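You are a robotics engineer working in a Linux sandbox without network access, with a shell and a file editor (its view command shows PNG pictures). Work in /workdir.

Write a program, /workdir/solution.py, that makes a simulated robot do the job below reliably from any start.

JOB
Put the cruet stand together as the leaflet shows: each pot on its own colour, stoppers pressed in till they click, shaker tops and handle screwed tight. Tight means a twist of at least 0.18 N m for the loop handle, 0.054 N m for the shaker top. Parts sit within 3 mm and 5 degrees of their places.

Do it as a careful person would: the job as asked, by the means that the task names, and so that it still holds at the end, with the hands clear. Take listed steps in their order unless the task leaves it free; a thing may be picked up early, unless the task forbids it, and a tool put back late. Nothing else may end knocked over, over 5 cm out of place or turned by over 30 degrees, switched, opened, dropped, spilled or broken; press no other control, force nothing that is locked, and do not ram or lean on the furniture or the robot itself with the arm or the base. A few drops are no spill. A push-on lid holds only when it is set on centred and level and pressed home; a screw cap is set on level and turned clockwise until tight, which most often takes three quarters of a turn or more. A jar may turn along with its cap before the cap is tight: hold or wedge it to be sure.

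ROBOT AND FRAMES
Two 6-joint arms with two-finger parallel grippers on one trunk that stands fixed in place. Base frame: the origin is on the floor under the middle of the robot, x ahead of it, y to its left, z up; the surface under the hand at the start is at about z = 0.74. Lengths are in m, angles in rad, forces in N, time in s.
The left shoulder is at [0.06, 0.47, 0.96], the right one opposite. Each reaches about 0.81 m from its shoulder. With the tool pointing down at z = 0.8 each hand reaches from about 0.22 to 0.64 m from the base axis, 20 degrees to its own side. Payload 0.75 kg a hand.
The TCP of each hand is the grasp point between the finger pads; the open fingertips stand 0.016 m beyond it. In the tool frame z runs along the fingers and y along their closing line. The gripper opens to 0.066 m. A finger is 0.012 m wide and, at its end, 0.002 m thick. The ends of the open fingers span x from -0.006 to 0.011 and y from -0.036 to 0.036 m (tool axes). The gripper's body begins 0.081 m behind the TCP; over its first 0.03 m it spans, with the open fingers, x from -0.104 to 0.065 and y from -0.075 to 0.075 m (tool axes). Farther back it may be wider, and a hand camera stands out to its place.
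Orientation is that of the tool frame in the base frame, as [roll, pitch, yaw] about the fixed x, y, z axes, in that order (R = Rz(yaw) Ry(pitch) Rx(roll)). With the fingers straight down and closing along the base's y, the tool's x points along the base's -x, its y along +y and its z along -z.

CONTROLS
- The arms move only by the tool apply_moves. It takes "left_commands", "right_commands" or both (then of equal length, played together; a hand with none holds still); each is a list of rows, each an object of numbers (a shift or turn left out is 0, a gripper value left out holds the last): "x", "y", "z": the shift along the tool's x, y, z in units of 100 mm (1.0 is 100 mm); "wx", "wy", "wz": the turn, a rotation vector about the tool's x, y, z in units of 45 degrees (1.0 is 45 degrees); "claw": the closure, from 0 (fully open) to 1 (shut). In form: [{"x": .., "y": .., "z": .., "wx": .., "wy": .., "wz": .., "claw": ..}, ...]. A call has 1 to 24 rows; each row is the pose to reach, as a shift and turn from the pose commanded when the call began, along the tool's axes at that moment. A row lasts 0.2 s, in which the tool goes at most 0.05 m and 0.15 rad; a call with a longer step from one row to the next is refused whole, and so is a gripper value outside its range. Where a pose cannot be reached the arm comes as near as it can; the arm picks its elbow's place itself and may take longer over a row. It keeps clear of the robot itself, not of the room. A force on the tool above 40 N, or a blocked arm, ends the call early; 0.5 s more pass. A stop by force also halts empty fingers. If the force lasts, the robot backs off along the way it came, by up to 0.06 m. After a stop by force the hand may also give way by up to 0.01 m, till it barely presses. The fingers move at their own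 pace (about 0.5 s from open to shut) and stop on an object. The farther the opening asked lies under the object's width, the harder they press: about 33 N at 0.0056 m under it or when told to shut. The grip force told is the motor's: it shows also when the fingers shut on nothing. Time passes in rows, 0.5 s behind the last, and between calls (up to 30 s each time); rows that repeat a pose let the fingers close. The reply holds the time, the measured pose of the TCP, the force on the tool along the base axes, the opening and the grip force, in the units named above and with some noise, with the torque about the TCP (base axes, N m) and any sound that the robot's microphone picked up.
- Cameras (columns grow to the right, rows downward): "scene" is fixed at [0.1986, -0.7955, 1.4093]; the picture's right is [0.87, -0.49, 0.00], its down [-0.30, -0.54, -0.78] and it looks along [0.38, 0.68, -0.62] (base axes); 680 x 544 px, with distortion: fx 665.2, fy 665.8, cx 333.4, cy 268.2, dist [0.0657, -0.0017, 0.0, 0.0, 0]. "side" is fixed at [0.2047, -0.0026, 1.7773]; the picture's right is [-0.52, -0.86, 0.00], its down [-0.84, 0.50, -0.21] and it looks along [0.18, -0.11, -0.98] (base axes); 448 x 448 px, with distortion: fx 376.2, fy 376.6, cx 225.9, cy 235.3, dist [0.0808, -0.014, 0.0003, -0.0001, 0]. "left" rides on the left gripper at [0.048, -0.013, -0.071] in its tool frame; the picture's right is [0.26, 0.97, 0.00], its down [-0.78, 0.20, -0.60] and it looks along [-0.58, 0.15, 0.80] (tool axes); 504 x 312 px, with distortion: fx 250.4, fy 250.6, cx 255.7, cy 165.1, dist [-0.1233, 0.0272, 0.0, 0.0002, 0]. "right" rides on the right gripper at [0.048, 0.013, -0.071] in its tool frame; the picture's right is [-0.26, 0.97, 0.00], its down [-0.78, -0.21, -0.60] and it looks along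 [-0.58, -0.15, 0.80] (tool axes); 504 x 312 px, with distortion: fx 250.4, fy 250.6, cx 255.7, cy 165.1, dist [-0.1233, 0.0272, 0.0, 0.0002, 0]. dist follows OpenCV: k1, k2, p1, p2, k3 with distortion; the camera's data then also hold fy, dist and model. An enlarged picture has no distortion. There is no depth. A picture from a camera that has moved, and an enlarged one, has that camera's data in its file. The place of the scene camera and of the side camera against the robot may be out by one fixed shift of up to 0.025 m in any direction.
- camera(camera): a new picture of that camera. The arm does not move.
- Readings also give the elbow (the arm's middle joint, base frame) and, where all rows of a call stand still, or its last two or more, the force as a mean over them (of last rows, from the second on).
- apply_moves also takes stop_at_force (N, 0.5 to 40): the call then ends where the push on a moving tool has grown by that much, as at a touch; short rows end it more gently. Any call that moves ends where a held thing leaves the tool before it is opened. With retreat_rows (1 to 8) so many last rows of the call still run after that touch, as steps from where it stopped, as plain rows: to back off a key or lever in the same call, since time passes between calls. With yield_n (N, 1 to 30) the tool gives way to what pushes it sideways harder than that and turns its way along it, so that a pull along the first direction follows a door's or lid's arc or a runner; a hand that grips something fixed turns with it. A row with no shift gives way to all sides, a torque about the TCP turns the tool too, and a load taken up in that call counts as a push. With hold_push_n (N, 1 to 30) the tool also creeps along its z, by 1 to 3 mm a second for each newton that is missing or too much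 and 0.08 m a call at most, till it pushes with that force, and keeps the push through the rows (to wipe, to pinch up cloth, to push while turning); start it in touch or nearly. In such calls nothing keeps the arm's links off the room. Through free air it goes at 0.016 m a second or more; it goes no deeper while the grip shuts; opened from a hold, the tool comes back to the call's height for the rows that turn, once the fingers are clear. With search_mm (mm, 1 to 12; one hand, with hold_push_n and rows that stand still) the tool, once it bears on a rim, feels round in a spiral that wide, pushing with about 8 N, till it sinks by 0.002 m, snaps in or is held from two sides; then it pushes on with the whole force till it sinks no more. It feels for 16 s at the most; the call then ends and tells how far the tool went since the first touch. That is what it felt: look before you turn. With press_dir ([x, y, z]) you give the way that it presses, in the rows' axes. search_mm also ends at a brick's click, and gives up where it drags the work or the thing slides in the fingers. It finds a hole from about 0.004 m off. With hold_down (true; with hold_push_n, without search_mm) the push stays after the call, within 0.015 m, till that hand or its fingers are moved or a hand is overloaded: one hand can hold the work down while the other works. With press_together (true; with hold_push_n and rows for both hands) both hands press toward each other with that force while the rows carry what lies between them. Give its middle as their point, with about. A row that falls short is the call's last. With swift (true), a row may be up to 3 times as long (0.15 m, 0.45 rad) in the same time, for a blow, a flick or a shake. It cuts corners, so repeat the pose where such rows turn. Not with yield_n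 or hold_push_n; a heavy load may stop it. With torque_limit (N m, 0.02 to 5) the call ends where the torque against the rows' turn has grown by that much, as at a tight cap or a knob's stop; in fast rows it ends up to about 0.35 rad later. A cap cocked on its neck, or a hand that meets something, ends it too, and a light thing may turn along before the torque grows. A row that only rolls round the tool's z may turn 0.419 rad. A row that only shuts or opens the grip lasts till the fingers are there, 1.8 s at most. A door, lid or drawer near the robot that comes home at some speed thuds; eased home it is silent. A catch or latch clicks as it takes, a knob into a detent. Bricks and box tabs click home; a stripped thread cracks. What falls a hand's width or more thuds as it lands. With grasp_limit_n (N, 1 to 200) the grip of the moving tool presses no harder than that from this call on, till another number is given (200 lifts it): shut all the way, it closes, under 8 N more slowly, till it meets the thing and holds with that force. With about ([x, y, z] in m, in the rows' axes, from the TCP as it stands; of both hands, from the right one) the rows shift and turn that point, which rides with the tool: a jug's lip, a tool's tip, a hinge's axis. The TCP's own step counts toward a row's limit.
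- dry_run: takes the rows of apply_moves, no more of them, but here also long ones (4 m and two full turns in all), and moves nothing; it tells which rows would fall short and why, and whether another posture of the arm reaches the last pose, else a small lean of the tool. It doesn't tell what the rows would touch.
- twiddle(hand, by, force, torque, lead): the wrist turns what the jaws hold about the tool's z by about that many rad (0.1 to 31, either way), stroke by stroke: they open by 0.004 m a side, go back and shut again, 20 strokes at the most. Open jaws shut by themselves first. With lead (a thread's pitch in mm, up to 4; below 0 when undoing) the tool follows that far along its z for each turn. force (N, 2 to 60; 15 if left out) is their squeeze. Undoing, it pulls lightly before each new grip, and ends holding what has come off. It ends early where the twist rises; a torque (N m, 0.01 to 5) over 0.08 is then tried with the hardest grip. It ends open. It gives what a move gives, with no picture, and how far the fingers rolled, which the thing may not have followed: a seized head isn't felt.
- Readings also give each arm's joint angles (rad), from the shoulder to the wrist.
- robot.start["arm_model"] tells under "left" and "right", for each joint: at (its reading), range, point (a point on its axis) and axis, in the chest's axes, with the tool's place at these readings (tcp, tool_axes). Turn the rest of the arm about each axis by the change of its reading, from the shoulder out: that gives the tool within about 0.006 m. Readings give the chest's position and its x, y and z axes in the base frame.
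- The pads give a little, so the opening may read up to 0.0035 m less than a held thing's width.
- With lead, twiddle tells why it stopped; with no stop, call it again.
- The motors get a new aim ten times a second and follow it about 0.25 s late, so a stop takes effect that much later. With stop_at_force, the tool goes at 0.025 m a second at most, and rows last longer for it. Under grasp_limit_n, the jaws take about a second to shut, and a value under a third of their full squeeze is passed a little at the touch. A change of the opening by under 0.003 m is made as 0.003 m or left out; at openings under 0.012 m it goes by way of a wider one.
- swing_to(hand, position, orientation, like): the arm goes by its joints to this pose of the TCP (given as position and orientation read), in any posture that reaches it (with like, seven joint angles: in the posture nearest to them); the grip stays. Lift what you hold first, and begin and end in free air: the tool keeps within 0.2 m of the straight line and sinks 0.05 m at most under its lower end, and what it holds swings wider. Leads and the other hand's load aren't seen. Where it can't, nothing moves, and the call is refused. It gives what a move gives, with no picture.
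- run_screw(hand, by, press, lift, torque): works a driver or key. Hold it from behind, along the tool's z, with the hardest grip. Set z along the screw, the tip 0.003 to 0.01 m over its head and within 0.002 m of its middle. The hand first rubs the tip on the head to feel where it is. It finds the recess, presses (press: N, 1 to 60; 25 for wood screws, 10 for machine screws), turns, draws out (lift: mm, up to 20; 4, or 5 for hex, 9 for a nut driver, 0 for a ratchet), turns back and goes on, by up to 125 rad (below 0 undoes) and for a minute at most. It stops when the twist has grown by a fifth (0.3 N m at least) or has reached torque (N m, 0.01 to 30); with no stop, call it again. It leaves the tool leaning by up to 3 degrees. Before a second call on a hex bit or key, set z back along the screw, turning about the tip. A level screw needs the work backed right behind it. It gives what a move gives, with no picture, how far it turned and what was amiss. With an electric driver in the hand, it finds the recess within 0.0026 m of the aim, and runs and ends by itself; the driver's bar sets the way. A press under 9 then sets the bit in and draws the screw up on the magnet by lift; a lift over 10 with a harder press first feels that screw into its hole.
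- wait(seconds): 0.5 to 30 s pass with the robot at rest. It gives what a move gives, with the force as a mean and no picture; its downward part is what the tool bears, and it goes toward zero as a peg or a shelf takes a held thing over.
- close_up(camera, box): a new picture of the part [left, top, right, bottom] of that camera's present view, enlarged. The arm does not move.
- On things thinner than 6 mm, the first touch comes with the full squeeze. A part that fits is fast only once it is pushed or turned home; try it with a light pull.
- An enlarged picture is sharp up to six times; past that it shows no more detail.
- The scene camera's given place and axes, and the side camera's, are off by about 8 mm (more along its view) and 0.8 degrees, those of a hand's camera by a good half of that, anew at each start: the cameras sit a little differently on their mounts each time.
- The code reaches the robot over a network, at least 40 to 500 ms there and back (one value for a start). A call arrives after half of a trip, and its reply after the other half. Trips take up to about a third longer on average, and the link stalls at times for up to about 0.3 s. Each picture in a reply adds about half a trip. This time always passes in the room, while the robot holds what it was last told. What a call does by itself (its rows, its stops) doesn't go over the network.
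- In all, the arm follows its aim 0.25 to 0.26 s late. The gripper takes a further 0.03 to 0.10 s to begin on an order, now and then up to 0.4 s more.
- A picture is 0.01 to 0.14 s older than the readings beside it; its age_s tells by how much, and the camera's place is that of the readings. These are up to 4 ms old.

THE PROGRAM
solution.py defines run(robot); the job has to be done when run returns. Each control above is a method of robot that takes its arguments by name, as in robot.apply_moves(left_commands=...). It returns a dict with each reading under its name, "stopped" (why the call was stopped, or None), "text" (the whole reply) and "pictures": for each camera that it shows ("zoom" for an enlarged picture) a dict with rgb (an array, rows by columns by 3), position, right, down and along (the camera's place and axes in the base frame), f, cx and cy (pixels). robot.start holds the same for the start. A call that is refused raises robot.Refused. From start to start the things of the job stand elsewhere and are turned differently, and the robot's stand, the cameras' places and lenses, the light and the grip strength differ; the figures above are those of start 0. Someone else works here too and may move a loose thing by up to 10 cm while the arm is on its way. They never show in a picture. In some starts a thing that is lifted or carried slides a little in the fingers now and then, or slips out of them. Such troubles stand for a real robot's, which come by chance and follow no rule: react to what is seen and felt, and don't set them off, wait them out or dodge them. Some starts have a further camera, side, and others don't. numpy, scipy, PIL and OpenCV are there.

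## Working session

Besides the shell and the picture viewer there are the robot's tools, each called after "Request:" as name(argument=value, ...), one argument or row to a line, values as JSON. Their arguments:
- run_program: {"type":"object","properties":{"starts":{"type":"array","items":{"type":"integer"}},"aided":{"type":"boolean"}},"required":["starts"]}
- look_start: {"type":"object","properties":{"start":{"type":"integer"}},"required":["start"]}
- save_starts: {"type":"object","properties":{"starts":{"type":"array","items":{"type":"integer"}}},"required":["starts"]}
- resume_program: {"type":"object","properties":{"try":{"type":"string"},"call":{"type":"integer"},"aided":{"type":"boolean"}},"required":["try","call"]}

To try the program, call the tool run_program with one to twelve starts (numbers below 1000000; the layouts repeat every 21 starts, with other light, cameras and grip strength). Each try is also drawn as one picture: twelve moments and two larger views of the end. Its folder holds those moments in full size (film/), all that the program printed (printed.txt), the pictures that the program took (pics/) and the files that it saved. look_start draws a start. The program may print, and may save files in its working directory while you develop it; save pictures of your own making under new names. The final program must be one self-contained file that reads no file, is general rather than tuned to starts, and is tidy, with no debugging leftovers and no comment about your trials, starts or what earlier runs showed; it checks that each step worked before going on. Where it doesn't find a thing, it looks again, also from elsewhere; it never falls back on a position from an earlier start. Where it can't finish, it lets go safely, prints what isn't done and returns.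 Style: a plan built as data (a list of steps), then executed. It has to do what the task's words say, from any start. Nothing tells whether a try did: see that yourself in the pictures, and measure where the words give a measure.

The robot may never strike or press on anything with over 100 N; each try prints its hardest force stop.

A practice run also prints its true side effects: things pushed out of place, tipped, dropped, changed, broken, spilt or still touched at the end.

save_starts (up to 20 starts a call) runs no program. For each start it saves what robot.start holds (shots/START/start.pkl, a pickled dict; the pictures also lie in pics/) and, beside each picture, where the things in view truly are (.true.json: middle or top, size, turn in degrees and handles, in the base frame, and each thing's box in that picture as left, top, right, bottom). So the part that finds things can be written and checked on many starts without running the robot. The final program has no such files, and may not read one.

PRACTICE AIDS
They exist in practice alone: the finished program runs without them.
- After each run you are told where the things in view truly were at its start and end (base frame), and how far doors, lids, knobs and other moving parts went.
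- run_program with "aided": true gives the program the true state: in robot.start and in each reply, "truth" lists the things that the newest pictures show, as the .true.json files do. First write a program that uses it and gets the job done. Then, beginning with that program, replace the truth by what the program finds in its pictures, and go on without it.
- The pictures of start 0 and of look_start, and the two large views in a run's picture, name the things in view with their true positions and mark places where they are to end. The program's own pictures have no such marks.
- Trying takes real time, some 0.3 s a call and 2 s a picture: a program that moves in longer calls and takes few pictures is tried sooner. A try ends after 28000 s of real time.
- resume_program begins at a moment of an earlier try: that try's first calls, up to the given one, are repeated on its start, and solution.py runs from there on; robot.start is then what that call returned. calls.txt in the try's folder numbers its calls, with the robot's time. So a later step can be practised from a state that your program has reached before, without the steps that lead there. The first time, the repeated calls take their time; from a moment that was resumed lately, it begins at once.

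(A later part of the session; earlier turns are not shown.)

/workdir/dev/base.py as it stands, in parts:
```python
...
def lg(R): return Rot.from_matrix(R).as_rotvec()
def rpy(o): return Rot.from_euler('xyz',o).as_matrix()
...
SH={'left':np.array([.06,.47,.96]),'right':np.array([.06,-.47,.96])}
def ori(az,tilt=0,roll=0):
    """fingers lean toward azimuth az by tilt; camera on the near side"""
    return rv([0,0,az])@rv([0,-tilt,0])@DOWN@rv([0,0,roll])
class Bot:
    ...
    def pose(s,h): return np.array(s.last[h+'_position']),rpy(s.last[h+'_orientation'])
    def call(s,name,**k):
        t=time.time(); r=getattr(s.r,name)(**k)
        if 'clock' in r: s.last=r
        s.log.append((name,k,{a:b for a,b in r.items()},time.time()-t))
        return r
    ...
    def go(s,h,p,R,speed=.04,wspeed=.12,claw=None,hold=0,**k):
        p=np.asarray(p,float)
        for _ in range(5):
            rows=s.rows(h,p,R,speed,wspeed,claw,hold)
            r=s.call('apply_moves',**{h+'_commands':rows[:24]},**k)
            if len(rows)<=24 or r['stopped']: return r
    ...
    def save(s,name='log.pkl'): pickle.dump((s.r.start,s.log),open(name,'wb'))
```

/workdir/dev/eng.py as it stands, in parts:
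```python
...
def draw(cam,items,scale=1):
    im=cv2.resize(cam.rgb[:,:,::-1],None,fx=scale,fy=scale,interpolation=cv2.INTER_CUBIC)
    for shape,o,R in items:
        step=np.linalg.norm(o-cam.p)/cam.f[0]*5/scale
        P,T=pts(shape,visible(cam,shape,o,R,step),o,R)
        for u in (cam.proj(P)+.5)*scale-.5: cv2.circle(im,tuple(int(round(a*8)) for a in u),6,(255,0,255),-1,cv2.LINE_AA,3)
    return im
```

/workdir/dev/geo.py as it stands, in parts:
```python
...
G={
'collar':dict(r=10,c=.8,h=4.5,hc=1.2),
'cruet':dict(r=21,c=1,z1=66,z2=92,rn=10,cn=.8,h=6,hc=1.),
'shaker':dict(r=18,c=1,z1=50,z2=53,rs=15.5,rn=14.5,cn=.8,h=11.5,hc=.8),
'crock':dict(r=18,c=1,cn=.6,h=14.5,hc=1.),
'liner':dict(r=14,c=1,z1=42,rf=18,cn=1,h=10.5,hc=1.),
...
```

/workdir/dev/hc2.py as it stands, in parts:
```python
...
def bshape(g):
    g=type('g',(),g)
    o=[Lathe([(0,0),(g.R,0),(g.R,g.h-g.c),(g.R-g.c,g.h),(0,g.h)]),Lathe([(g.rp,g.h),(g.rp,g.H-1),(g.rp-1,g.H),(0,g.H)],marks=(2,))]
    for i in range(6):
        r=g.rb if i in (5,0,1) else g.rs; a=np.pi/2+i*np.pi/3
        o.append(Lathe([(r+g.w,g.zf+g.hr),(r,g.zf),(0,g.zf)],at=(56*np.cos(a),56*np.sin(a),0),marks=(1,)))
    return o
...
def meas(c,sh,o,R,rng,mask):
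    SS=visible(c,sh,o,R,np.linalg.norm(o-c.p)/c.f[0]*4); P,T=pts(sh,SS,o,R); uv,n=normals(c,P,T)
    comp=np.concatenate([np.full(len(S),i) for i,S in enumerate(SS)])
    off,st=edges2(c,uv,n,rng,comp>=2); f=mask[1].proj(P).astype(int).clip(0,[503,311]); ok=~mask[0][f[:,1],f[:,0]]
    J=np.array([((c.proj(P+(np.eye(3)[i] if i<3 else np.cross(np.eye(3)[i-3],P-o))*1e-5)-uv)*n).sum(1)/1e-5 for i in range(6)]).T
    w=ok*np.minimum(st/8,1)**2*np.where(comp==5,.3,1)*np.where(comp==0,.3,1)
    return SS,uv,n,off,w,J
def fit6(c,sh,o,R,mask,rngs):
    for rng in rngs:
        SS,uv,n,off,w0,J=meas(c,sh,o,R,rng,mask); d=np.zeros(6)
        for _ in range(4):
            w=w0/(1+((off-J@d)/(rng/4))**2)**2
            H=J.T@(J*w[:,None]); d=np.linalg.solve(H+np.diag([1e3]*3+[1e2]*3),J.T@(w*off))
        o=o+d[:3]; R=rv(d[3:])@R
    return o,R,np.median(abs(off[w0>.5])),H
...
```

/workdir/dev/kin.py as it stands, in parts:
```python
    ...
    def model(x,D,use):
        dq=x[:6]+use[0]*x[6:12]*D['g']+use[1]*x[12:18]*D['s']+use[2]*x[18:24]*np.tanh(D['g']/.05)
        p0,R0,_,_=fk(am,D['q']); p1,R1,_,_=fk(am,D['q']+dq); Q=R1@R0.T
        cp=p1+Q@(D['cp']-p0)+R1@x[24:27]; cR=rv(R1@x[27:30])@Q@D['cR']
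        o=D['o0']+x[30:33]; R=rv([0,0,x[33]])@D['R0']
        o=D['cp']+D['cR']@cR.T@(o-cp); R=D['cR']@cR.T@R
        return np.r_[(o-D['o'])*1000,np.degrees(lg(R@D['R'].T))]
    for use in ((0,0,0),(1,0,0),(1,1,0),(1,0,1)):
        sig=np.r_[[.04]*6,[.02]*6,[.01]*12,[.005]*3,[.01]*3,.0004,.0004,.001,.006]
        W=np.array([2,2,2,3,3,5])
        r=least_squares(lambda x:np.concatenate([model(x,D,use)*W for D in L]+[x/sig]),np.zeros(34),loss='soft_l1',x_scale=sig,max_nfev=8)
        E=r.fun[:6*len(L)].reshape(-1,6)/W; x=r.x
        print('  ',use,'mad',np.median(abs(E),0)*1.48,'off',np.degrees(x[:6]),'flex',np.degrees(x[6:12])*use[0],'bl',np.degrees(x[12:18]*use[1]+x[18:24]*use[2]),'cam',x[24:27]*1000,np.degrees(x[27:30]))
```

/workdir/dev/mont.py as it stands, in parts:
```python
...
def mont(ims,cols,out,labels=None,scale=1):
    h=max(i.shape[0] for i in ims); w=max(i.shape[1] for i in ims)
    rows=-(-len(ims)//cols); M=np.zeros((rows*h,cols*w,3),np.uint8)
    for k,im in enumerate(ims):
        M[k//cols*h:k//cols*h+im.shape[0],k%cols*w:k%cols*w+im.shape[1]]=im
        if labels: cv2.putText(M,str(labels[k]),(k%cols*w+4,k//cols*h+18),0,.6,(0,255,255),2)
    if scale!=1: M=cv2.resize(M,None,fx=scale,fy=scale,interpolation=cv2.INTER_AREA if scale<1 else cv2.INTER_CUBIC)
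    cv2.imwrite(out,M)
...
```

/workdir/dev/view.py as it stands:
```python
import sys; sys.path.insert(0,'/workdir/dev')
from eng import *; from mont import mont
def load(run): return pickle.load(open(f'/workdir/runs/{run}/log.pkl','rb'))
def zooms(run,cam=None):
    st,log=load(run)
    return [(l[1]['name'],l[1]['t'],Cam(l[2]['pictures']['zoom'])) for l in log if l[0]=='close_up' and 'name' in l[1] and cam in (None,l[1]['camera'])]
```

```bash
cd /workdir/dev; python3 - <<'EOF'
import re
s=open('kin.py').read()
a=s.index('    for use in')
s=s[:a]+'''    for use in ((0,0,0),(1,0,0),(1,1,0),(1,0,1)):
        sig=np.r_[[.08]*6,[.02]*6,[.01]*12,[.005]*3,[.01]*3,.0004,.0004,.001,.006]
        W=np.array([3,3,3,6,6,10]); x=np.zeros(34)
        f=lambda x:np.concatenate([model(x,D,use)*W for D in L])
        for it in range(4):
            r=f(x); J=np.array([(f(x+np.eye(34)[i]*1e-5)-r)/1e-5 for i in range(34)]).T; w=np.ones(len(r))
            for k in range(20):
                A=J.T@(J*w[:,None])+np.diag(1/sig**2); d=-np.linalg.solve(A,J.T@(w*r)+x/sig**2); w=1/(1+((r+J@d)/1.5)**2)
            x=x+d
        E=f(x).reshape(-1,6)/W
        print('  ',use,'mad',np.median(abs(E),0)*1.48,'off',np.degrees(x[:6]),'flex',np.degrees(x[6:12])*use[0],'bl',np.degrees(x[12:18]*use[1]+x[18:24]*use[2]),'cam',x[24:27]*1000,np.degrees(x[27:30]))
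'''
open('kin.py','w').write(s)
EOF
time python3 kin.py | grep -v fk
```

```text
   (0, 0, 0) mad [0.53 0.79 1.66 0.38 0.42 0.36] off [-0.14  0.41 -0.23  0.2   0.19  3.65] flex [0. 0. 0. 0. 0. 0.] bl [0. 0. 0. 0. 0. 0.] cam [-2.6   0.   -1.73] [-0.24  0.23  0.06]
   (1, 0, 0) mad [0.52 0.62 1.63 0.4  0.41 0.39] off [-0.16  0.68 -0.5   0.19  0.24  3.64] flex [ 0.   -0.02  0.06  0.36 -0.36 -0.  ] bl [0. 0. 0. 0. 0. 0.] cam [-2.67  0.23 -1.56] [-0.27  0.17  0.06]
   (1, 1, 0) mad [0.53 0.45 1.48 0.37 0.44 0.38] off [-0.16  0.61 -0.27  0.18  0.26  3.67] flex [ 0.   -0.02 -0.01  0.35 -0.3  -0.  ] bl [0.02 0.01 0.04 0.03 0.04 0.01] cam [-2.79  0.3  -1.57] [-0.26  0.18  0.06]
   (1, 0, 1) mad [0.48 0.63 1.61 0.4  0.41 0.38] off [-0.15  0.66 -0.58  0.19  0.23  3.73] flex [ 0.   -0.02  0.09  0.03 -0.24  0.  ] bl [ 0.    0.01 -0.01  0.09 -0.02  0.  ] cam [-2.66  0.37 -1.41] [-0.23  0.17  0.06]
   (0, 0, 0) mad [0.12 0.14 0.31 0.1  0.09 0.07] off [-2.23 -0.45  0.7   5.45  0.22 -5.58] flex [0. 0. 0. 0. 0. 0.] bl [0. 0. 0. 0. 0. 0.] cam [2.72 0.95 3.75] [-0.14  0.2   0.11]
   (1, 0, 0) mad [0.16 0.14 0.29 0.09 0.08 0.06] off [-2.22 -0.65  0.56  5.46  0.26 -5.59] flex [ 0.    0.01  0.05 -0.2  -0.24 -0.  ] bl [0. 0. 0. 0. 0. 0.] cam [2.51 0.94 2.78] [-0.15  0.27  0.1 ]
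   (1, 1, 0) mad [0.16 0.15 0.25 0.09 0.08 0.06] off [-2.22 -0.62  0.51  5.45  0.26 -5.59] flex [ 0.    0.01  0.06 -0.19 -0.24 -0.  ] bl [-0.    0.01  0.01 -0.   -0.   -0.  ] cam [2.54 0.96 2.81] [-0.14  0.26  0.1 ]
   (1, 0, 1) mad [0.17 0.13 0.3  0.1  0.07 0.06] off [-2.23 -0.63  0.51  5.46  0.29 -5.6 ] flex [ 0.    0.01  0.06 -0.16 -0.26 -0.  ] bl [ 0.   -0.01  0.01 -0.02 -0.03 -0.  ] cam [2.54 0.91 2.75] [-0.15  0.28  0.09]
   (0, 0, 0) mad [0.36 0.47 1.67 0.49 0.66 0.34] off [ 0.26 -0.09  0.27 -0.52 -0.68 -3.18] flex [0. 0. 0. 0. 0. 0.] bl [0. 0. 0. 0. 0. 0.] cam [ 4.21  1.43 -3.48] [-0.06  0.26 -0.05]
   (1, 0, 0) mad [0.36 0.42 1.72 0.46 0.62 0.32] off [ 0.28 -0.24  0.44 -0.54 -0.66 -3.18] flex [ 0.    0.01 -0.02  0.25 -0.19 -0.  ] bl [0. 0. 0. 0. 0. 0.] cam [ 4.24  1.33 -3.  ] [-0.08  0.24 -0.05]
   (1, 1, 0) mad [0.38 0.6  1.56 0.47 0.67 0.26] off [ 0.28 -0.1   0.19 -0.56 -0.69 -3.11] flex [ 0.   -0.    0.04  0.07 -0.37 -0.  ] bl [-0.03 -0.   -0.   -0.06 -0.01 -0.04] cam [ 4.2   1.43 -3.32] [-0.07  0.24 -0.05]
   (1, 0, 1) mad [0.38 0.43 1.71 0.47 0.62 0.32] off [ 0.28 -0.24  0.46 -0.54 -0.67 -3.18] flex [ 0.    0.01 -0.03  0.26 -0.28 -0.  ] bl [ 0.   -0.    0.01 -0.    0.02 -0.  ] cam [ 4.23  1.33 -2.97] [-0.08  0.24 -0.05]
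   (0, 0, 0) mad [0.25 0.32 0.25 0.07 0.11 0.05] off [-0.93  0.23 -0.1   1.32  2.25  1.4 ] flex [0. 0. 0. 0. 0. 0.] bl [0. 0. 0. 0. 0. 0.] cam [ 0.51 -2.84  0.89] [0.01 0.22 0.01]
   (1, 0, 0) mad [0.26 0.31 0.26 0.1  0.11 0.04] off [-0.93  0.63 -0.02  1.31  2.23  1.37] flex [ 0.   -0.02 -0.09 -0.14  0.19  0.  ] bl [0. 0. 0. 0. 0. 0.] cam [ 0.45 -2.83  0.6 ] [0.04 0.22 0.01]
   (1, 1, 0) mad [0.22 0.32 0.23 0.1  0.11 0.05] off [-0.93  0.59  0.01  1.31  2.23  1.38] flex [ 0.   -0.02 -0.09 -0.12  0.18  0.  ] bl [ 0.01 -0.    0.    0.01 -0.    0.01] cam [ 0.42 -2.83  0.73] [0.03 0.22 0.02]
   (1, 0, 1) mad [0.27 0.31 0.26 0.11 0.11 0.04] off [-0.93  0.62 -0.03  1.31  2.33  1.36] flex [ 0.   -0.02 -0.09 -0.14  0.2   0.  ] bl [ 0.    0.01 -0.    0.   -0.1   0.  ] cam [ 0.45 -2.83  0.6 ] [0.04 0.22 0.01]
   (0, 0, 0) mad [0.27 0.24 0.35 0.08 0.11 0.09] off [-1.11  0.2  -0.21  2.23  1.34  0.74] flex [0. 0. 0. 0. 0. 0.] bl [0. 0. 0. 0. 0. 0.] cam [-2.48 -0.6  -1.58] [-0.05 -0.35  0.02]
   (1, 0, 0) mad [0.25 0.23 0.39 0.08 0.11 0.08] off [-1.11  0.18  0.05  2.23  1.35  0.74] flex [ 0.    0.   -0.07 -0.03 -0.01  0.  ] bl [0. 0. 0. 0. 0. 0.] cam [-2.48 -0.6  -1.64] [-0.05 -0.34  0.02]
   (1, 1, 0) mad [0.24 0.23 0.4  0.08 0.11 0.09] off [-1.11  0.18 -0.    2.23  1.35  0.74] flex [ 0.    0.   -0.06 -0.04 -0.03  0.  ] bl [-0.   -0.    0.    0.   -0.01  0.01] cam [-2.47 -0.57 -1.65] [-0.05 -0.33  0.03]
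   (1, 0, 1) mad [0.26 0.23 0.37 0.09 0.1  0.09] off [-1.11  0.17  0.07  2.23  1.33  0.71] flex [ 0.    0.   -0.08 -0.09 -0.01  0.  ] bl [0.   0.   0.   0.03 0.02 0.  ] cam [-2.5  -0.69 -1.61] [-0.06 -0.34  0.02]
   (0, 0, 0) mad [0.26 0.16 0.46 0.06 0.07 0.07] off [ 0.35  0.14 -0.1  -1.17  0.4  -0.26] flex [0. 0. 0. 0. 0. 0.] bl [0. 0. 0. 0. 0. 0.] cam [ 3.78 -0.37  0.68] [ 0.31 -0.18  0.01]
   (1, 0, 0) mad [0.27 0.16 0.37 0.08 0.09 0.07] off [ 0.35  0.24 -0.06 -1.16  0.4  -0.26] flex [ 0.   -0.01 -0.02  0.17  0.1   0.  ] bl [0. 0. 0. 0. 0. 0.] cam [ 3.93 -0.41  1.45] [ 0.3  -0.22  0.01]
   (1, 1, 0) mad [0.22 0.13 0.35 0.06 0.09 0.08] off [ 0.34  0.27 -0.05 -1.16  0.39 -0.26] flex [ 0.   -0.01 -0.02  0.14  0.1   0.  ] bl [ 0.    0.01  0.01 -0.    0.01  0.03] cam [ 3.89 -0.45  1.44] [ 0.29 -0.21  0.01]
   (1, 0, 1) mad [0.27 0.14 0.37 0.08 0.08 0.07] off [ 0.35  0.23 -0.04 -1.16  0.4  -0.26] flex [ 0.   -0.01 -0.02  0.16  0.18  0.  ] bl [ 0.    0.   -0.    0.   -0.02  0.  ] cam [ 3.93 -0.41  1.47] [ 0.3  -0.22  0.01]
real	0m37.906s
user	0m37.888s
sys	0m0.109s
```

```bash
cd /workdir/dev; python3 - <<'EOF'
from hc2 import *
import copy
np.set_printoptions(precision=2,suppress=True,linewidth=200)
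data=pickle.load(open('/workdir/tmp/hc.pkl','rb'))
g={'R': 85.71, 'h': 10.11, 'c': 2.07, 'rp': 3.91, 'H': 72.41, 'rb': 21.94, 'rs': 18.95, 'w': 1.3, 'zf': 12.14, 'hr': 2.5}; sh=bshape(g)
for run in ('006_start2','006_start5','006_start18'):
    st,log=load(run)
    for h in ('right','left'):
        Z=[(Cam(l[2]['pictures']['zoom']),Cam(log[i-1][2]['pictures'][h])) for i,l in enumerate(log) if l[0]=='close_up' and l[1]['camera']==h]
        L=[D for D in data if D['run']==run and D['h']==h]; A=0;b=0; x=np.zeros(4)
        mask=np.zeros((312,504),bool)
        for it in range(5):
          A=0;b=0;ms=[]
          for (c0,full),D in list(zip(Z,L))[:16]:
            c=copy.copy(c0); z=c0.f[0]/250.4; c.f=c0.f*(1+x[:2]); c.c=c0.c+x[2:]*z*100
            D['o'],D['R'],m,_=fit6(c,sh,D['o'],D['R'],(mask,full),(4,3)); ms.append(m)
            SS,uv,n,off,w,J=meas(c,sh,D['o'],D['R'],3,(mask,full)); w=w/(1+(off/1.2)**2)**2
            K=np.c_[(uv-c.c)*n,n*z*100]
            K=K-J@np.linalg.solve(J.T@(J*w[:,None]),J.T@(K*w[:,None])); A=A+K.T@(K*w[:,None]); b=b+K.T@(w*off)
          x=x+1.6*np.linalg.solve(A,b)
        print(run,h,x*100,np.median(ms),full.f,full.c,full.k, np.linalg.det(np.stack([log[-2][2]['pictures']['left'][k] for k in ('right','down','along')])))
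EOF
```

```text
006_start2 right [-1.54 -0.63  0.61 -0.58] 0.9829836748540401 [250.4 250.6] [255.7 165.1] [-0.12  0.03  0.    0.    0.  ] 1.000001587986
006_start2 left [-0.42 -0.35  0.12 -0.25] 0.2794055640697479 [250.4 250.6] [255.7 165.1] [-0.12  0.03  0.    0.    0.  ] 1.000001587986
006_start5 right [-0.42 -0.99 -0.27  2.25] 0.7247015535831451 [250.4 250.6] [255.7 165.1] [-0.12  0.03  0.    0.    0.  ] 1.0000223756239999
006_start5 left [-1.37 -1.02  0.42 -3.24] 0.37377465702593327 [250.4 250.6] [255.7 165.1] [-0.12  0.03  0.    0.    0.  ] 1.0000223756239999
006_start18 right [-0.35 -0.28 -0.71 -2.35] 0.7962175235152245 [250.4 250.6] [255.7 165.1] [-0.12  0.03  0.    0.    0.  ] 1.0000913253500001
006_start18 left [-1.17 -1.1   0.31 -1.47] 0.3108008988201618 [250.4 250.6] [255.7 165.1] [-0.12  0.03  0.    0.    0.  ] 1.0000913253500001
```

```bash
cd /workdir/dev; python3 - <<'EOF'
from hc2 import *
data=pickle.load(open('/workdir/tmp/hc.pkl','rb'))
g={'R': 85.71, 'h': 10.11, 'c': 2.07, 'rp': 3.91, 'H': 72.41, 'rb': 21.94, 'rs': 18.95, 'w': 1.3, 'zf': 12.14, 'hr': 2.5}; sh=bshape(g); ims=[]
for run,h,ii in (('006_start2','right',(4,22)),('006_start18','right',(4,)),('006_start2','left',(4,))):
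    st,log=load(run)
    Z=[(Cam(l[2]['pictures']['zoom']),Cam(log[i-1][2]['pictures'][h])) for i,l in enumerate(log) if l[0]=='close_up' and l[1]['camera']==h]
    L=[D for D in data if D['run']==run and D['h']==h]
    for i in ii:
        c,full=Z[i]; D=L[i]; im=draw(c,[(sh,D['o'],D['R'])],2); ims.append(im); print(c.f,c.c,D['m'],c.R[:,2],full.R[:,2],c.p,full.p)
mont(ims,2,'/workdir/tmp/m.png')
EOF
```

```text
[427.4 427.4] [280.2 305.6] 0.7863655015826225 [ 0.22981962  0.62227652 -0.74830133] [ 0.22979567  0.62217639 -0.74839194] [ 0.4584 -0.1813  0.9949] [ 0.4584 -0.1813  0.9949]
[444.3 444.3] [373. 327.] 0.9262804612517357 [ 0.53693902  0.71560308 -0.44677592] [ 0.53688133  0.71564712 -0.44677469] [ 0.3983 -0.2066  0.9317] [ 0.3983 -0.2066  0.9317]
[427.1 427.1] [281.2 305.6] 0.6147115901112556 [ 0.18837762  0.64032235 -0.74464835] [ 0.18837501  0.64031582 -0.74465462] [ 0.4266 -0.1593  0.9951] [ 0.4266 -0.1593  0.9951]
[580.5 580.5] [200.2 412.7] 0.24650616198778152 [ 0.88555232 -0.37408031 -0.27542876] [ 0.88551622 -0.37396655 -0.27569919] [ 0.228  -0.0043  0.9786] [ 0.228  -0.0043  0.9784]
```

View /workdir/tmp/m.png

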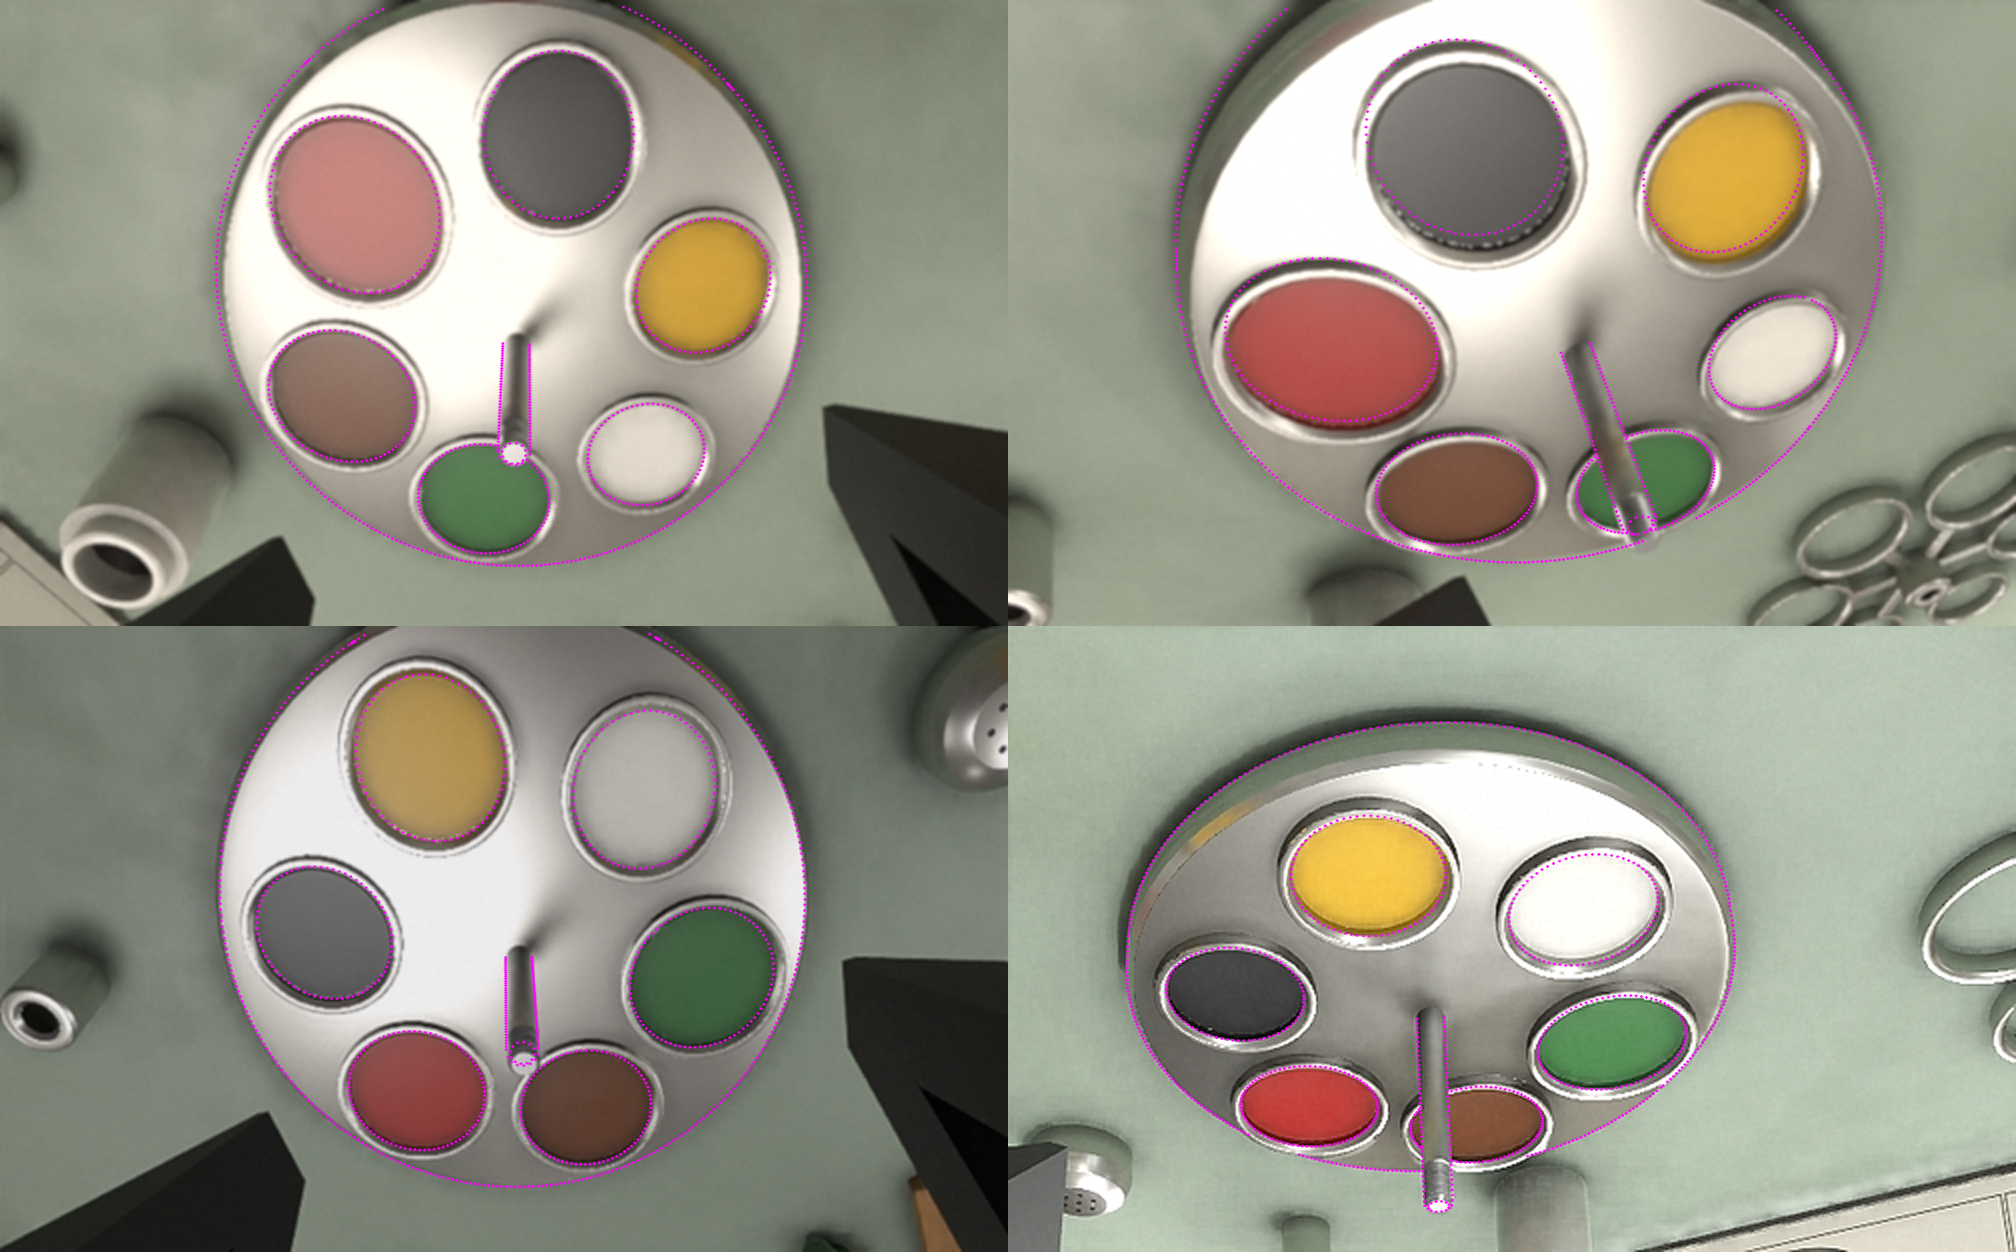

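```bash
cd /workdir
cat > dev/arm.py <<'EOF'
from base import *
JI=[0,1,3,4,5,6]
def Ry(a): c,s=np.cos(a),np.sin(a); return np.array([[c,0,s],[0,1,0],[-s,0,c]])
def Rz(a): c,s=np.cos(a),np.sin(a); return np.array([[c,-s,0],[s,c,0],[0,0,1]])
def Rx(a): c,s=np.cos(a),np.sin(a); return np.array([[1,0,0],[0,c,-s],[0,s,c]])
TL=np.array([[0,0,1],[0,1,0],[-1,0,0.]])
def fk(h,q):
    m=-1 if h=='left' else 1
    R=Rz(m*q[0]); A=[m*R[:,2],R[:,1],R[:,1]]; P=[SH[h],SH[h]]
    R=R@Ry(q[1]); P.append(P[-1]+R@[.05955,0,.3]); R=R@Ry(q[2]-np.pi/2); w=P[-1]+.3*R[:,0]
    A.append(m*R[:,0]); R=R@Rx(m*q[3]); A.append(R[:,1]); R=R@Ry(q[4]); A.append(m*R[:,0]); R=R@Rx(m*q[5])
    p=w+.1997*R[:,0]; A=np.array(A); P=np.array(P+[w]*3)
    return p,R@TL,np.vstack([np.cross(A,p-P).T,A.T])
def refine(h,q,p,R):
    for _ in range(4):
        p0,R0,J=fk(h,q); q=q+np.linalg.solve(J.T@J+1e-8*np.eye(6),J.T@np.r_[p-p0,lg(R@R0.T)])
    return q
EOF
cd dev; python3 - <<'EOF'
from arm import *
np.set_printoptions(precision=3,suppress=True)
data=pickle.load(open('/workdir/tmp/hc.pkl','rb'))
for h in ('left','right'):
    e=[]
    for D in data:
        if D['h']==h:
            rd=D['rd']; p,R,J=fk(h,np.array(rd[h+'_joint angles'])[JI]); d=p-rd[h+'_position']; e.append(np.r_[d*1000,d@R*1000,np.degrees(lg(R.T@rpy(rd[h+'_orientation'])))])
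    print(np.mean(e,0),np.std(e,0))
EOF
cat > /workdir/solution.py <<'EOF'
import sys; sys.path.insert(0,'/workdir/dev')
from arm import *
def run(robot):
    b=Bot(robot); out=[]
    for h in ('right','left'):
      m=-1 if h=='left' else 1
      for dist,az,tilt in ((.52,.7,0),(.38,.2,0),(.68,.6,.7)):
        p=SH[h]+[dist*np.cos(az),m*dist*np.sin(az),-.07]; R=ori(m*az,tilt)
        b.go(h,p+[0,0,.03],R)
        r=b.call('swing_to',hand=h,position=[float(a) for a in p],orientation=[float(a) for a in Rot.from_matrix(R).as_euler('xyz')])
        q0=refine(h,np.array(r[h+'_joint angles'])[JI],p,R); cp,cR=p,R
        seq=[0,.25,.5,.75,1,1.25,1.5,1.25,1,.75,.5,.25,0,-.25,-.5,-.75,-1,-1.25,-1.5,'w',-1.25,-1,-.75,-.5,-.25,0,.1,.2,.3,.4,.5,.6,'w',3,-3,0,0]
        for a in seq:
            if a=='w': r=b.call('wait',seconds=5); a=la
            else:
                q=q0+np.radians(a)*np.array([1,1,-1,1,1,1]); p1,R1,_=fk(h,q); d=cR.T@(p1-cp); w=lg(cR.T@R1); n=3 if abs(a)>2 or a==0 else 1
                r=b.call('apply_moves',**{h+'_commands':[dict(zip(['x','y','z','wx','wy','wz'],[float(v)*(i+1)/n for v in np.r_[d*10,w/(np.pi/4)]])) for i in range(n)]}); cp,cR=p1,R1
            la=a; qm=refine(h,q0,*b.pose(h)); J=fk(h,qm)[2]
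            out.append((h,dist,a,np.degrees(qm-q0)*[1,1,-1,1,1,1],J.T@np.r_[r[h+'_force'],r[h+'_torque']]*[1,1,-1,1,1,1],r['clock']))
      b.go(h,SH[h]+[.3,0,.1],ori(0))
    pickle.dump(out,open('fr.pkl','wb')); b.save()
EOF
```

```text
[-0.054  0.044  0.069  0.036 -0.017 -0.094  0.004 -0.041 -0.047] [0.306 0.251 0.408 0.312 0.312 0.357 0.059 0.058 0.057]
[-0.064 -0.059  0.005  0.116 -0.    -0.053  0.    -0.048  0.048] [0.297 0.289 0.337 0.312 0.313 0.285 0.059 0.052 0.06 ]
```

Request:
run_program(
  starts=[1,11],
)

```text
start 1: the program ran to its end; ended at 293 s after 236 calls; force stops 0; side effects: none; picture: runs/007_start1/film.png
truly, at the start (base frame, m): cruet base middle [0.552, -0.024, 0.777], turned -75.0 degrees; spacer collar middle [0.455, 0.113, 0.755], turned -2.0 degrees; ring gallery middle [0.659, 0.179, 0.75], turned -90.0 degrees; oil cruet middle [0.499, -0.181, 0.794], turned 132.0 degrees; vinegar cruet middle [0.605, -0.198, 0.794], turned 43.0 degrees; sauce cruet middle [0.53, -0.259, 0.794], turned 140.0 degrees; salt shaker middle [0.401, -0.268, 0.77], turned 61.0 degrees; mustard crock middle [0.412, -0.132, 0.766], turned -5.0 degrees; mustard liner middle [0.351, -0.201, 0.765], turned 72.0 degrees; mustard lid middle [0.485, -0.336, 0.753], turned 170.0 degrees; pepper shaker middle [0.637, -0.286, 0.77], turned 17.0 degrees; loop handle middle [0.356, 0.114, 0.75], turned 6.0 degrees; oil stopper middle [0.441, 0.231, 0.75], turned -157.0 degrees; vinegar stopper middle [0.305, 0.086, 0.75], turned -111.0 degrees; sauce stopper middle [0.54, 0.258, 0.75], turned -13.0 degrees; shaker top middle [0.357, -0.121, 0.75], turned 92.0 degrees
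truly, at the end (base frame, m): cruet base middle [0.552, -0.024, 0.777], turned -75.0 degrees; spacer collar middle [0.455, 0.113, 0.755], turned -2.0 degrees; ring gallery middle [0.659, 0.179, 0.75], turned -90.0 degrees; oil cruet middle [0.499, -0.181, 0.794], turned 132.0 degrees; vinegar cruet middle [0.605, -0.198, 0.794], turned 43.0 degrees; sauce cruet middle [0.53, -0.259, 0.794], turned 140.0 degrees; salt shaker middle [0.401, -0.268, 0.77], turned 61.0 degrees; mustard crock middle [0.412, -0.132, 0.766], turned -5.0 degrees; mustard liner middle [0.351, -0.201, 0.765], turned 72.0 degrees; mustard lid middle [0.485, -0.336, 0.753], turned 170.0 degrees; pepper shaker middle [0.637, -0.286, 0.77], turned 17.0 degrees; loop handle middle [0.356, 0.114, 0.75], turned 6.0 degrees; oil stopper middle [0.441, 0.231, 0.75], turned -157.0 degrees; vinegar stopper middle [0.305, 0.086, 0.75], turned -111.0 degrees; sauce stopper middle [0.54, 0.258, 0.75], turned -13.0 degrees; shaker top middle [0.357, -0.121, 0.75], turned 92.0 degrees

start 11: the program ran to its end; ended at 290 s after 236 calls; force stops 0; side effects: none; picture: runs/007_start11/film.png
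truly, at the start (base frame, m): cruet base middle [0.561, 0.275, 0.777], turned 153.0 degrees; spacer collar middle [0.343, 0.503, 0.755], turned 150.0 degrees; ring gallery middle [0.596, 0.517, 0.75], turned -83.0 degrees; oil cruet middle [0.613, 0.095, 0.794], turned -68.0 degrees; vinegar cruet middle [0.715, 0.07, 0.794], turned 4.0 degrees; sauce cruet middle [0.683, -0.019, 0.794], turned 90.0 degrees; salt shaker middle [0.319, -0.047, 0.77], turned 106.0 degrees; mustard crock middle [0.418, 0.029, 0.766], turned -141.0 degrees; mustard liner middle [0.331, 0.066, 0.765], turned 0.0 degrees; mustard lid middle [0.531, -0.021, 0.753], turned -144.0 degrees; pepper shaker middle [0.462, 0.124, 0.77], turned 6.0 degrees; loop handle middle [0.348, 0.394, 0.753], turned 146.0 degrees; oil stopper middle [0.33, 0.174, 0.75], turned -55.0 degrees; vinegar stopper middle [0.489, 0.47, 0.75], turned 144.0 degrees; sauce stopper middle [0.402, 0.101, 0.75], turned -146.0 degrees; shaker top middle [0.385, 0.169, 0.75], turned 89.0 degrees
truly, at the end (base frame, m): cruet base middle [0.561, 0.275, 0.777], turned 153.0 degrees; spacer collar middle [0.343, 0.503, 0.755], turned 150.0 degrees; ring gallery middle [0.596, 0.517, 0.75], turned -83.0 degrees; oil cruet middle [0.613, 0.094, 0.794], turned -69.0 degrees; vinegar cruet middle [0.715, 0.07, 0.794], turned 4.0 degrees; sauce cruet middle [0.683, -0.019, 0.794], turned 90.0 degrees; salt shaker middle [0.319, -0.047, 0.77], turned 106.0 degrees; mustard crock middle [0.418, 0.029, 0.766], turned -141.0 degrees; mustard liner middle [0.331, 0.066, 0.765], turned 0.0 degrees; mustard lid middle [0.531, -0.021, 0.753], turned -144.0 degrees; pepper shaker middle [0.462, 0.124, 0.77], turned 6.0 degrees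; loop handle middle [0.348, 0.394, 0.753], turned 146.0 degrees; oil stopper middle [0.33, 0.174, 0.75], turned -55.0 degrees; vinegar stopper middle [0.489, 0.47, 0.75], turned 144.0 degrees; sauce stopper middle [0.402, 0.101, 0.75], turned -146.0 degrees; shaker top middle [0.385, 0.169, 0.75], turned 89.0 degrees
```

```bash
cd /workdir/dev; python3 - <<'EOF'
import pickle,numpy as np,glob
np.set_printoptions(precision=2,suppress=True,linewidth=200)
o=pickle.load(open(sorted(glob.glob('/workdir/runs/*_start1/fr.pkl'))[-1],'rb'))
for h,d,a,q,t,c in o[:37]: print(h,d,'%5.2f'%a,q,a-q,t,c)
EOF
```

```text
right 0.52  0.00 [-0.28  0.32 -0.51 -0.09 -0.31  0.45] [ 0.28 -0.32  0.51  0.09  0.31 -0.45] [-0.24 -0.74  0.66 -0.09 -0.2   0.03] 4.1
right 0.52  0.25 [-0.2   0.9  -0.39  0.22  0.42  0.35] [ 0.45 -0.65  0.64  0.03 -0.17 -0.1 ] [-0.12  0.86 -1.64 -0.05  0.94  0.04] 4.9
right 0.52  0.50 [ 0.17  0.79 -0.67  0.22 -0.08  0.43] [ 0.33 -0.29  1.17  0.28  0.58  0.07] [-0.27 -0.08 -0.25 -0.18  0.27 -0.03] 5.8
right 0.52  0.75 [ 0.53  1.28 -0.37  0.36  0.52  0.75] [ 0.22 -0.53  1.12  0.39  0.23  0.  ] [-0.02  0.81 -2.05 -0.04  1.35 -0.06] 6.6
right 0.52  1.00 [0.64 1.55 0.03 0.72 0.87 0.78] [ 0.36 -0.55  0.97  0.28  0.13  0.22] [-0.03  0.78 -1.81 -0.11  1.16 -0.04] 7.5
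right 0.52  1.25 [0.9  1.58 0.07 0.97 0.88 0.99] [ 0.35 -0.33  1.18  0.28  0.37  0.26] [ 0.54  0.56 -1.43  0.12  0.99 -0.07] 8.3
right 0.52  1.50 [1.03 1.88 0.3  1.52 1.2  1.11] [ 0.47 -0.38  1.2  -0.02  0.3   0.39] [-0.18  0.54 -1.53 -0.18  1.04 -0.09] 9.2
right 0.52  1.25 [1.1  1.88 0.31 1.22 1.1  1.14] [ 0.15 -0.63  0.94  0.03  0.15  0.11] [-0.17  0.36 -1.25 -0.07  0.88 -0.  ] 10.2
right 0.52  1.00 [1.11 1.94 0.54 1.22 1.38 1.15] [-0.11 -0.94  0.46 -0.22 -0.38 -0.15] [-0.15  0.76 -1.63 -0.05  1.    0.03] 11.0
right 0.52  0.75 [1.13 1.84 0.39 0.68 0.83 1.17] [-0.38 -1.09  0.36  0.07 -0.08 -0.42] [ 0.37 -0.13  0.33  0.15 -0.21  0.  ] 11.9
right 0.52  0.50 [0.87 1.87 0.46 0.67 0.88 1.02] [-0.37 -1.37  0.04 -0.17 -0.38 -0.52] [ 0.13 -0.03  0.45  0.09 -0.39  0.04] 12.7
right 0.52  0.25 [ 0.5   1.89 -0.04  0.52  0.19  0.29] [-0.25 -1.64  0.29 -0.27  0.06 -0.04] [ 0.32  0.35  1.12  0.2  -1.11  0.04] 13.6
right 0.52  0.00 [ 0.38  1.76 -0.33  0.04 -0.03  0.17] [-0.38 -1.76  0.33 -0.04  0.03 -0.17] [ 0.02 -0.02  1.19  0.08 -1.04  0.07] 14.8
right 0.52 -0.25 [ 0.09  1.81 -0.22 -0.1   0.03 -0.09] [-0.34 -2.06 -0.03 -0.15 -0.28 -0.16] [-0.31 -0.38  1.29 -0.06 -0.91  0.04] 15.7
right 0.52 -0.50 [-0.14  1.47 -0.72 -0.46 -0.53 -0.23] [-0.36 -1.97  0.22 -0.04  0.03 -0.27] [ 0.22 -0.16  1.64  0.19 -1.28  0.06] 16.5
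right 0.52 -0.75 [-0.48  1.47 -0.7  -0.41 -0.4  -0.58] [-0.27 -2.22 -0.05 -0.34 -0.35 -0.17] [-0.28  0.38  0.57 -0.04 -0.71  0.07] 17.4
right 0.52 -1.00 [-0.71  1.15 -1.06 -0.77 -0.9  -0.6 ] [-0.29 -2.15  0.06 -0.23 -0.1  -0.4 ] [ 0.49  0.07  1.14  0.24 -1.02  0.03] 18.2
right 0.52 -1.25 [-1.01  0.72 -1.54 -0.94 -1.35 -0.85] [-0.24 -1.97  0.29 -0.31  0.1  -0.4 ] [ 0.03  0.12  1.5   0.05 -1.32  0.01] 19.1
right 0.52 -1.50 [-1.22  0.54 -1.75 -1.25 -1.7  -1.38] [-0.28 -2.04  0.25 -0.25  0.2  -0.12] [ 0.05  0.01  1.71  0.05 -1.41  0.05] 19.9
right 0.52 -1.50 [-1.27  0.25 -2.03 -1.24 -1.8  -1.42] [-0.23 -1.75  0.53 -0.26  0.3  -0.08] [ 0.19 -0.34  1.46  0.11 -1.07  0.06] 25.6
right 0.52 -1.25 [-1.29  0.22 -2.08 -1.19 -1.54 -1.46] [ 0.04 -1.47  0.83 -0.06  0.29  0.21] [ 0.15  0.28  0.41  0.03 -0.5   0.02] 26.4
right 0.52 -1.00 [-1.28  0.21 -2.08 -1.2  -1.12 -1.46] [ 0.28 -1.21  1.08  0.2   0.12  0.46] [-0.24  0.83 -0.91 -0.16  0.34 -0.06] 27.3
right 0.52 -0.75 [-1.23  0.21 -2.03 -0.77 -1.05 -0.95] [ 0.48 -0.96  1.28  0.02  0.3   0.2 ] [-0.42  0.39 -0.94 -0.22  0.59 -0.05] 28.2
right 0.52 -0.50 [-0.79  0.33 -1.84 -0.76 -0.97 -0.57] [ 0.29 -0.83  1.34  0.26  0.47  0.07] [-0.15  0.31 -0.42 -0.14  0.22 -0.05] 29.0
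right 0.52 -0.25 [-0.54  0.23 -1.36 -0.4  -0.27 -0.42] [ 0.29 -0.48  1.11  0.15  0.02  0.17] [-0.39  0.44 -1.71 -0.22  1.2  -0.07] 29.9
right 0.52  0.00 [-0.36  0.5  -1.06 -0.22 -0.12 -0.28] [ 0.36 -0.5   1.06  0.22  0.12  0.28] [ 0.02  0.63 -1.72 -0.02  1.13 -0.05] 31.1
right 0.52  0.10 [-0.24  0.6  -0.88 -0.04 -0.   -0.2 ] [ 0.34 -0.5   0.98  0.14  0.1   0.3 ] [-0.17  0.97 -1.74 -0.18  1.01 -0.1 ] 32.0
right 0.52  0.20 [-0.13  0.66 -0.74 -0.04 -0.09 -0.21] [ 0.33 -0.46  0.94  0.24  0.29  0.41] [ 0.11  0.39 -0.88 -0.01  0.57 -0.05] 32.9
right 0.52  0.30 [ 0.11  0.63 -0.78 -0.03 -0.09  0.03] [ 0.19 -0.33  1.08  0.33  0.39  0.27] [-0.44 -0.38 -0.32 -0.24  0.46 -0.06] 33.7
right 0.52  0.40 [ 0.06  1.   -0.55  0.51  0.35 -0.04] [ 0.34 -0.6   0.95 -0.11  0.05  0.44] [-0.64  0.69 -1.78 -0.3   1.15 -0.02] 34.6
right 0.52  0.50 [ 0.08  1.02 -0.49  0.51  0.39 -0.02] [ 0.42 -0.52  0.99 -0.01  0.11  0.52] [ 0.35  0.75 -1.76  0.07  1.12 -0.04] 35.4
right 0.52  0.60 [ 0.29  1.09 -0.35  0.51  0.44  0.08] [ 0.31 -0.49  0.95  0.09  0.16  0.52] [ 0.46  0.21 -1.18  0.1   0.91 -0.09] 36.3
right 0.52  0.60 [ 0.31  1.1  -0.31  0.51  0.42 -0.01] [ 0.29 -0.5   0.91  0.09  0.18  0.61] [ 0.06 -0.36 -0.55 -0.03  0.64 -0.08] 42.0
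right 0.52  3.00 [2.69 3.64 2.4  2.79 3.44 2.48] [ 0.31 -0.64  0.6   0.21 -0.44  0.52] [-0.14  0.37 -1.62 -0.15  1.21 -0.03] 43.2
right 0.52 -3.00 [-2.87 -0.63 -2.57 -2.7  -2.48 -2.6 ] [-0.13 -2.37 -0.43 -0.3  -0.52 -0.4 ] [-0.39 -0.    1.53 -0.08 -1.25  0.05] 44.5
right 0.52  0.00 [-0.31  0.61 -0.89 -0.1  -0.01 -0.38] [ 0.31 -0.61  0.89  0.1   0.01  0.38] [-0.08  0.38 -1.44 -0.08  1.01 -0.06] 45.7
right 0.52  0.00 [-0.3   0.7  -0.72 -0.1   0.07 -0.25] [ 0.3  -0.7   0.72  0.1  -0.07  0.25] [ 0.1   0.69 -1.77 -0.06  1.14 -0.09] 47.0
```

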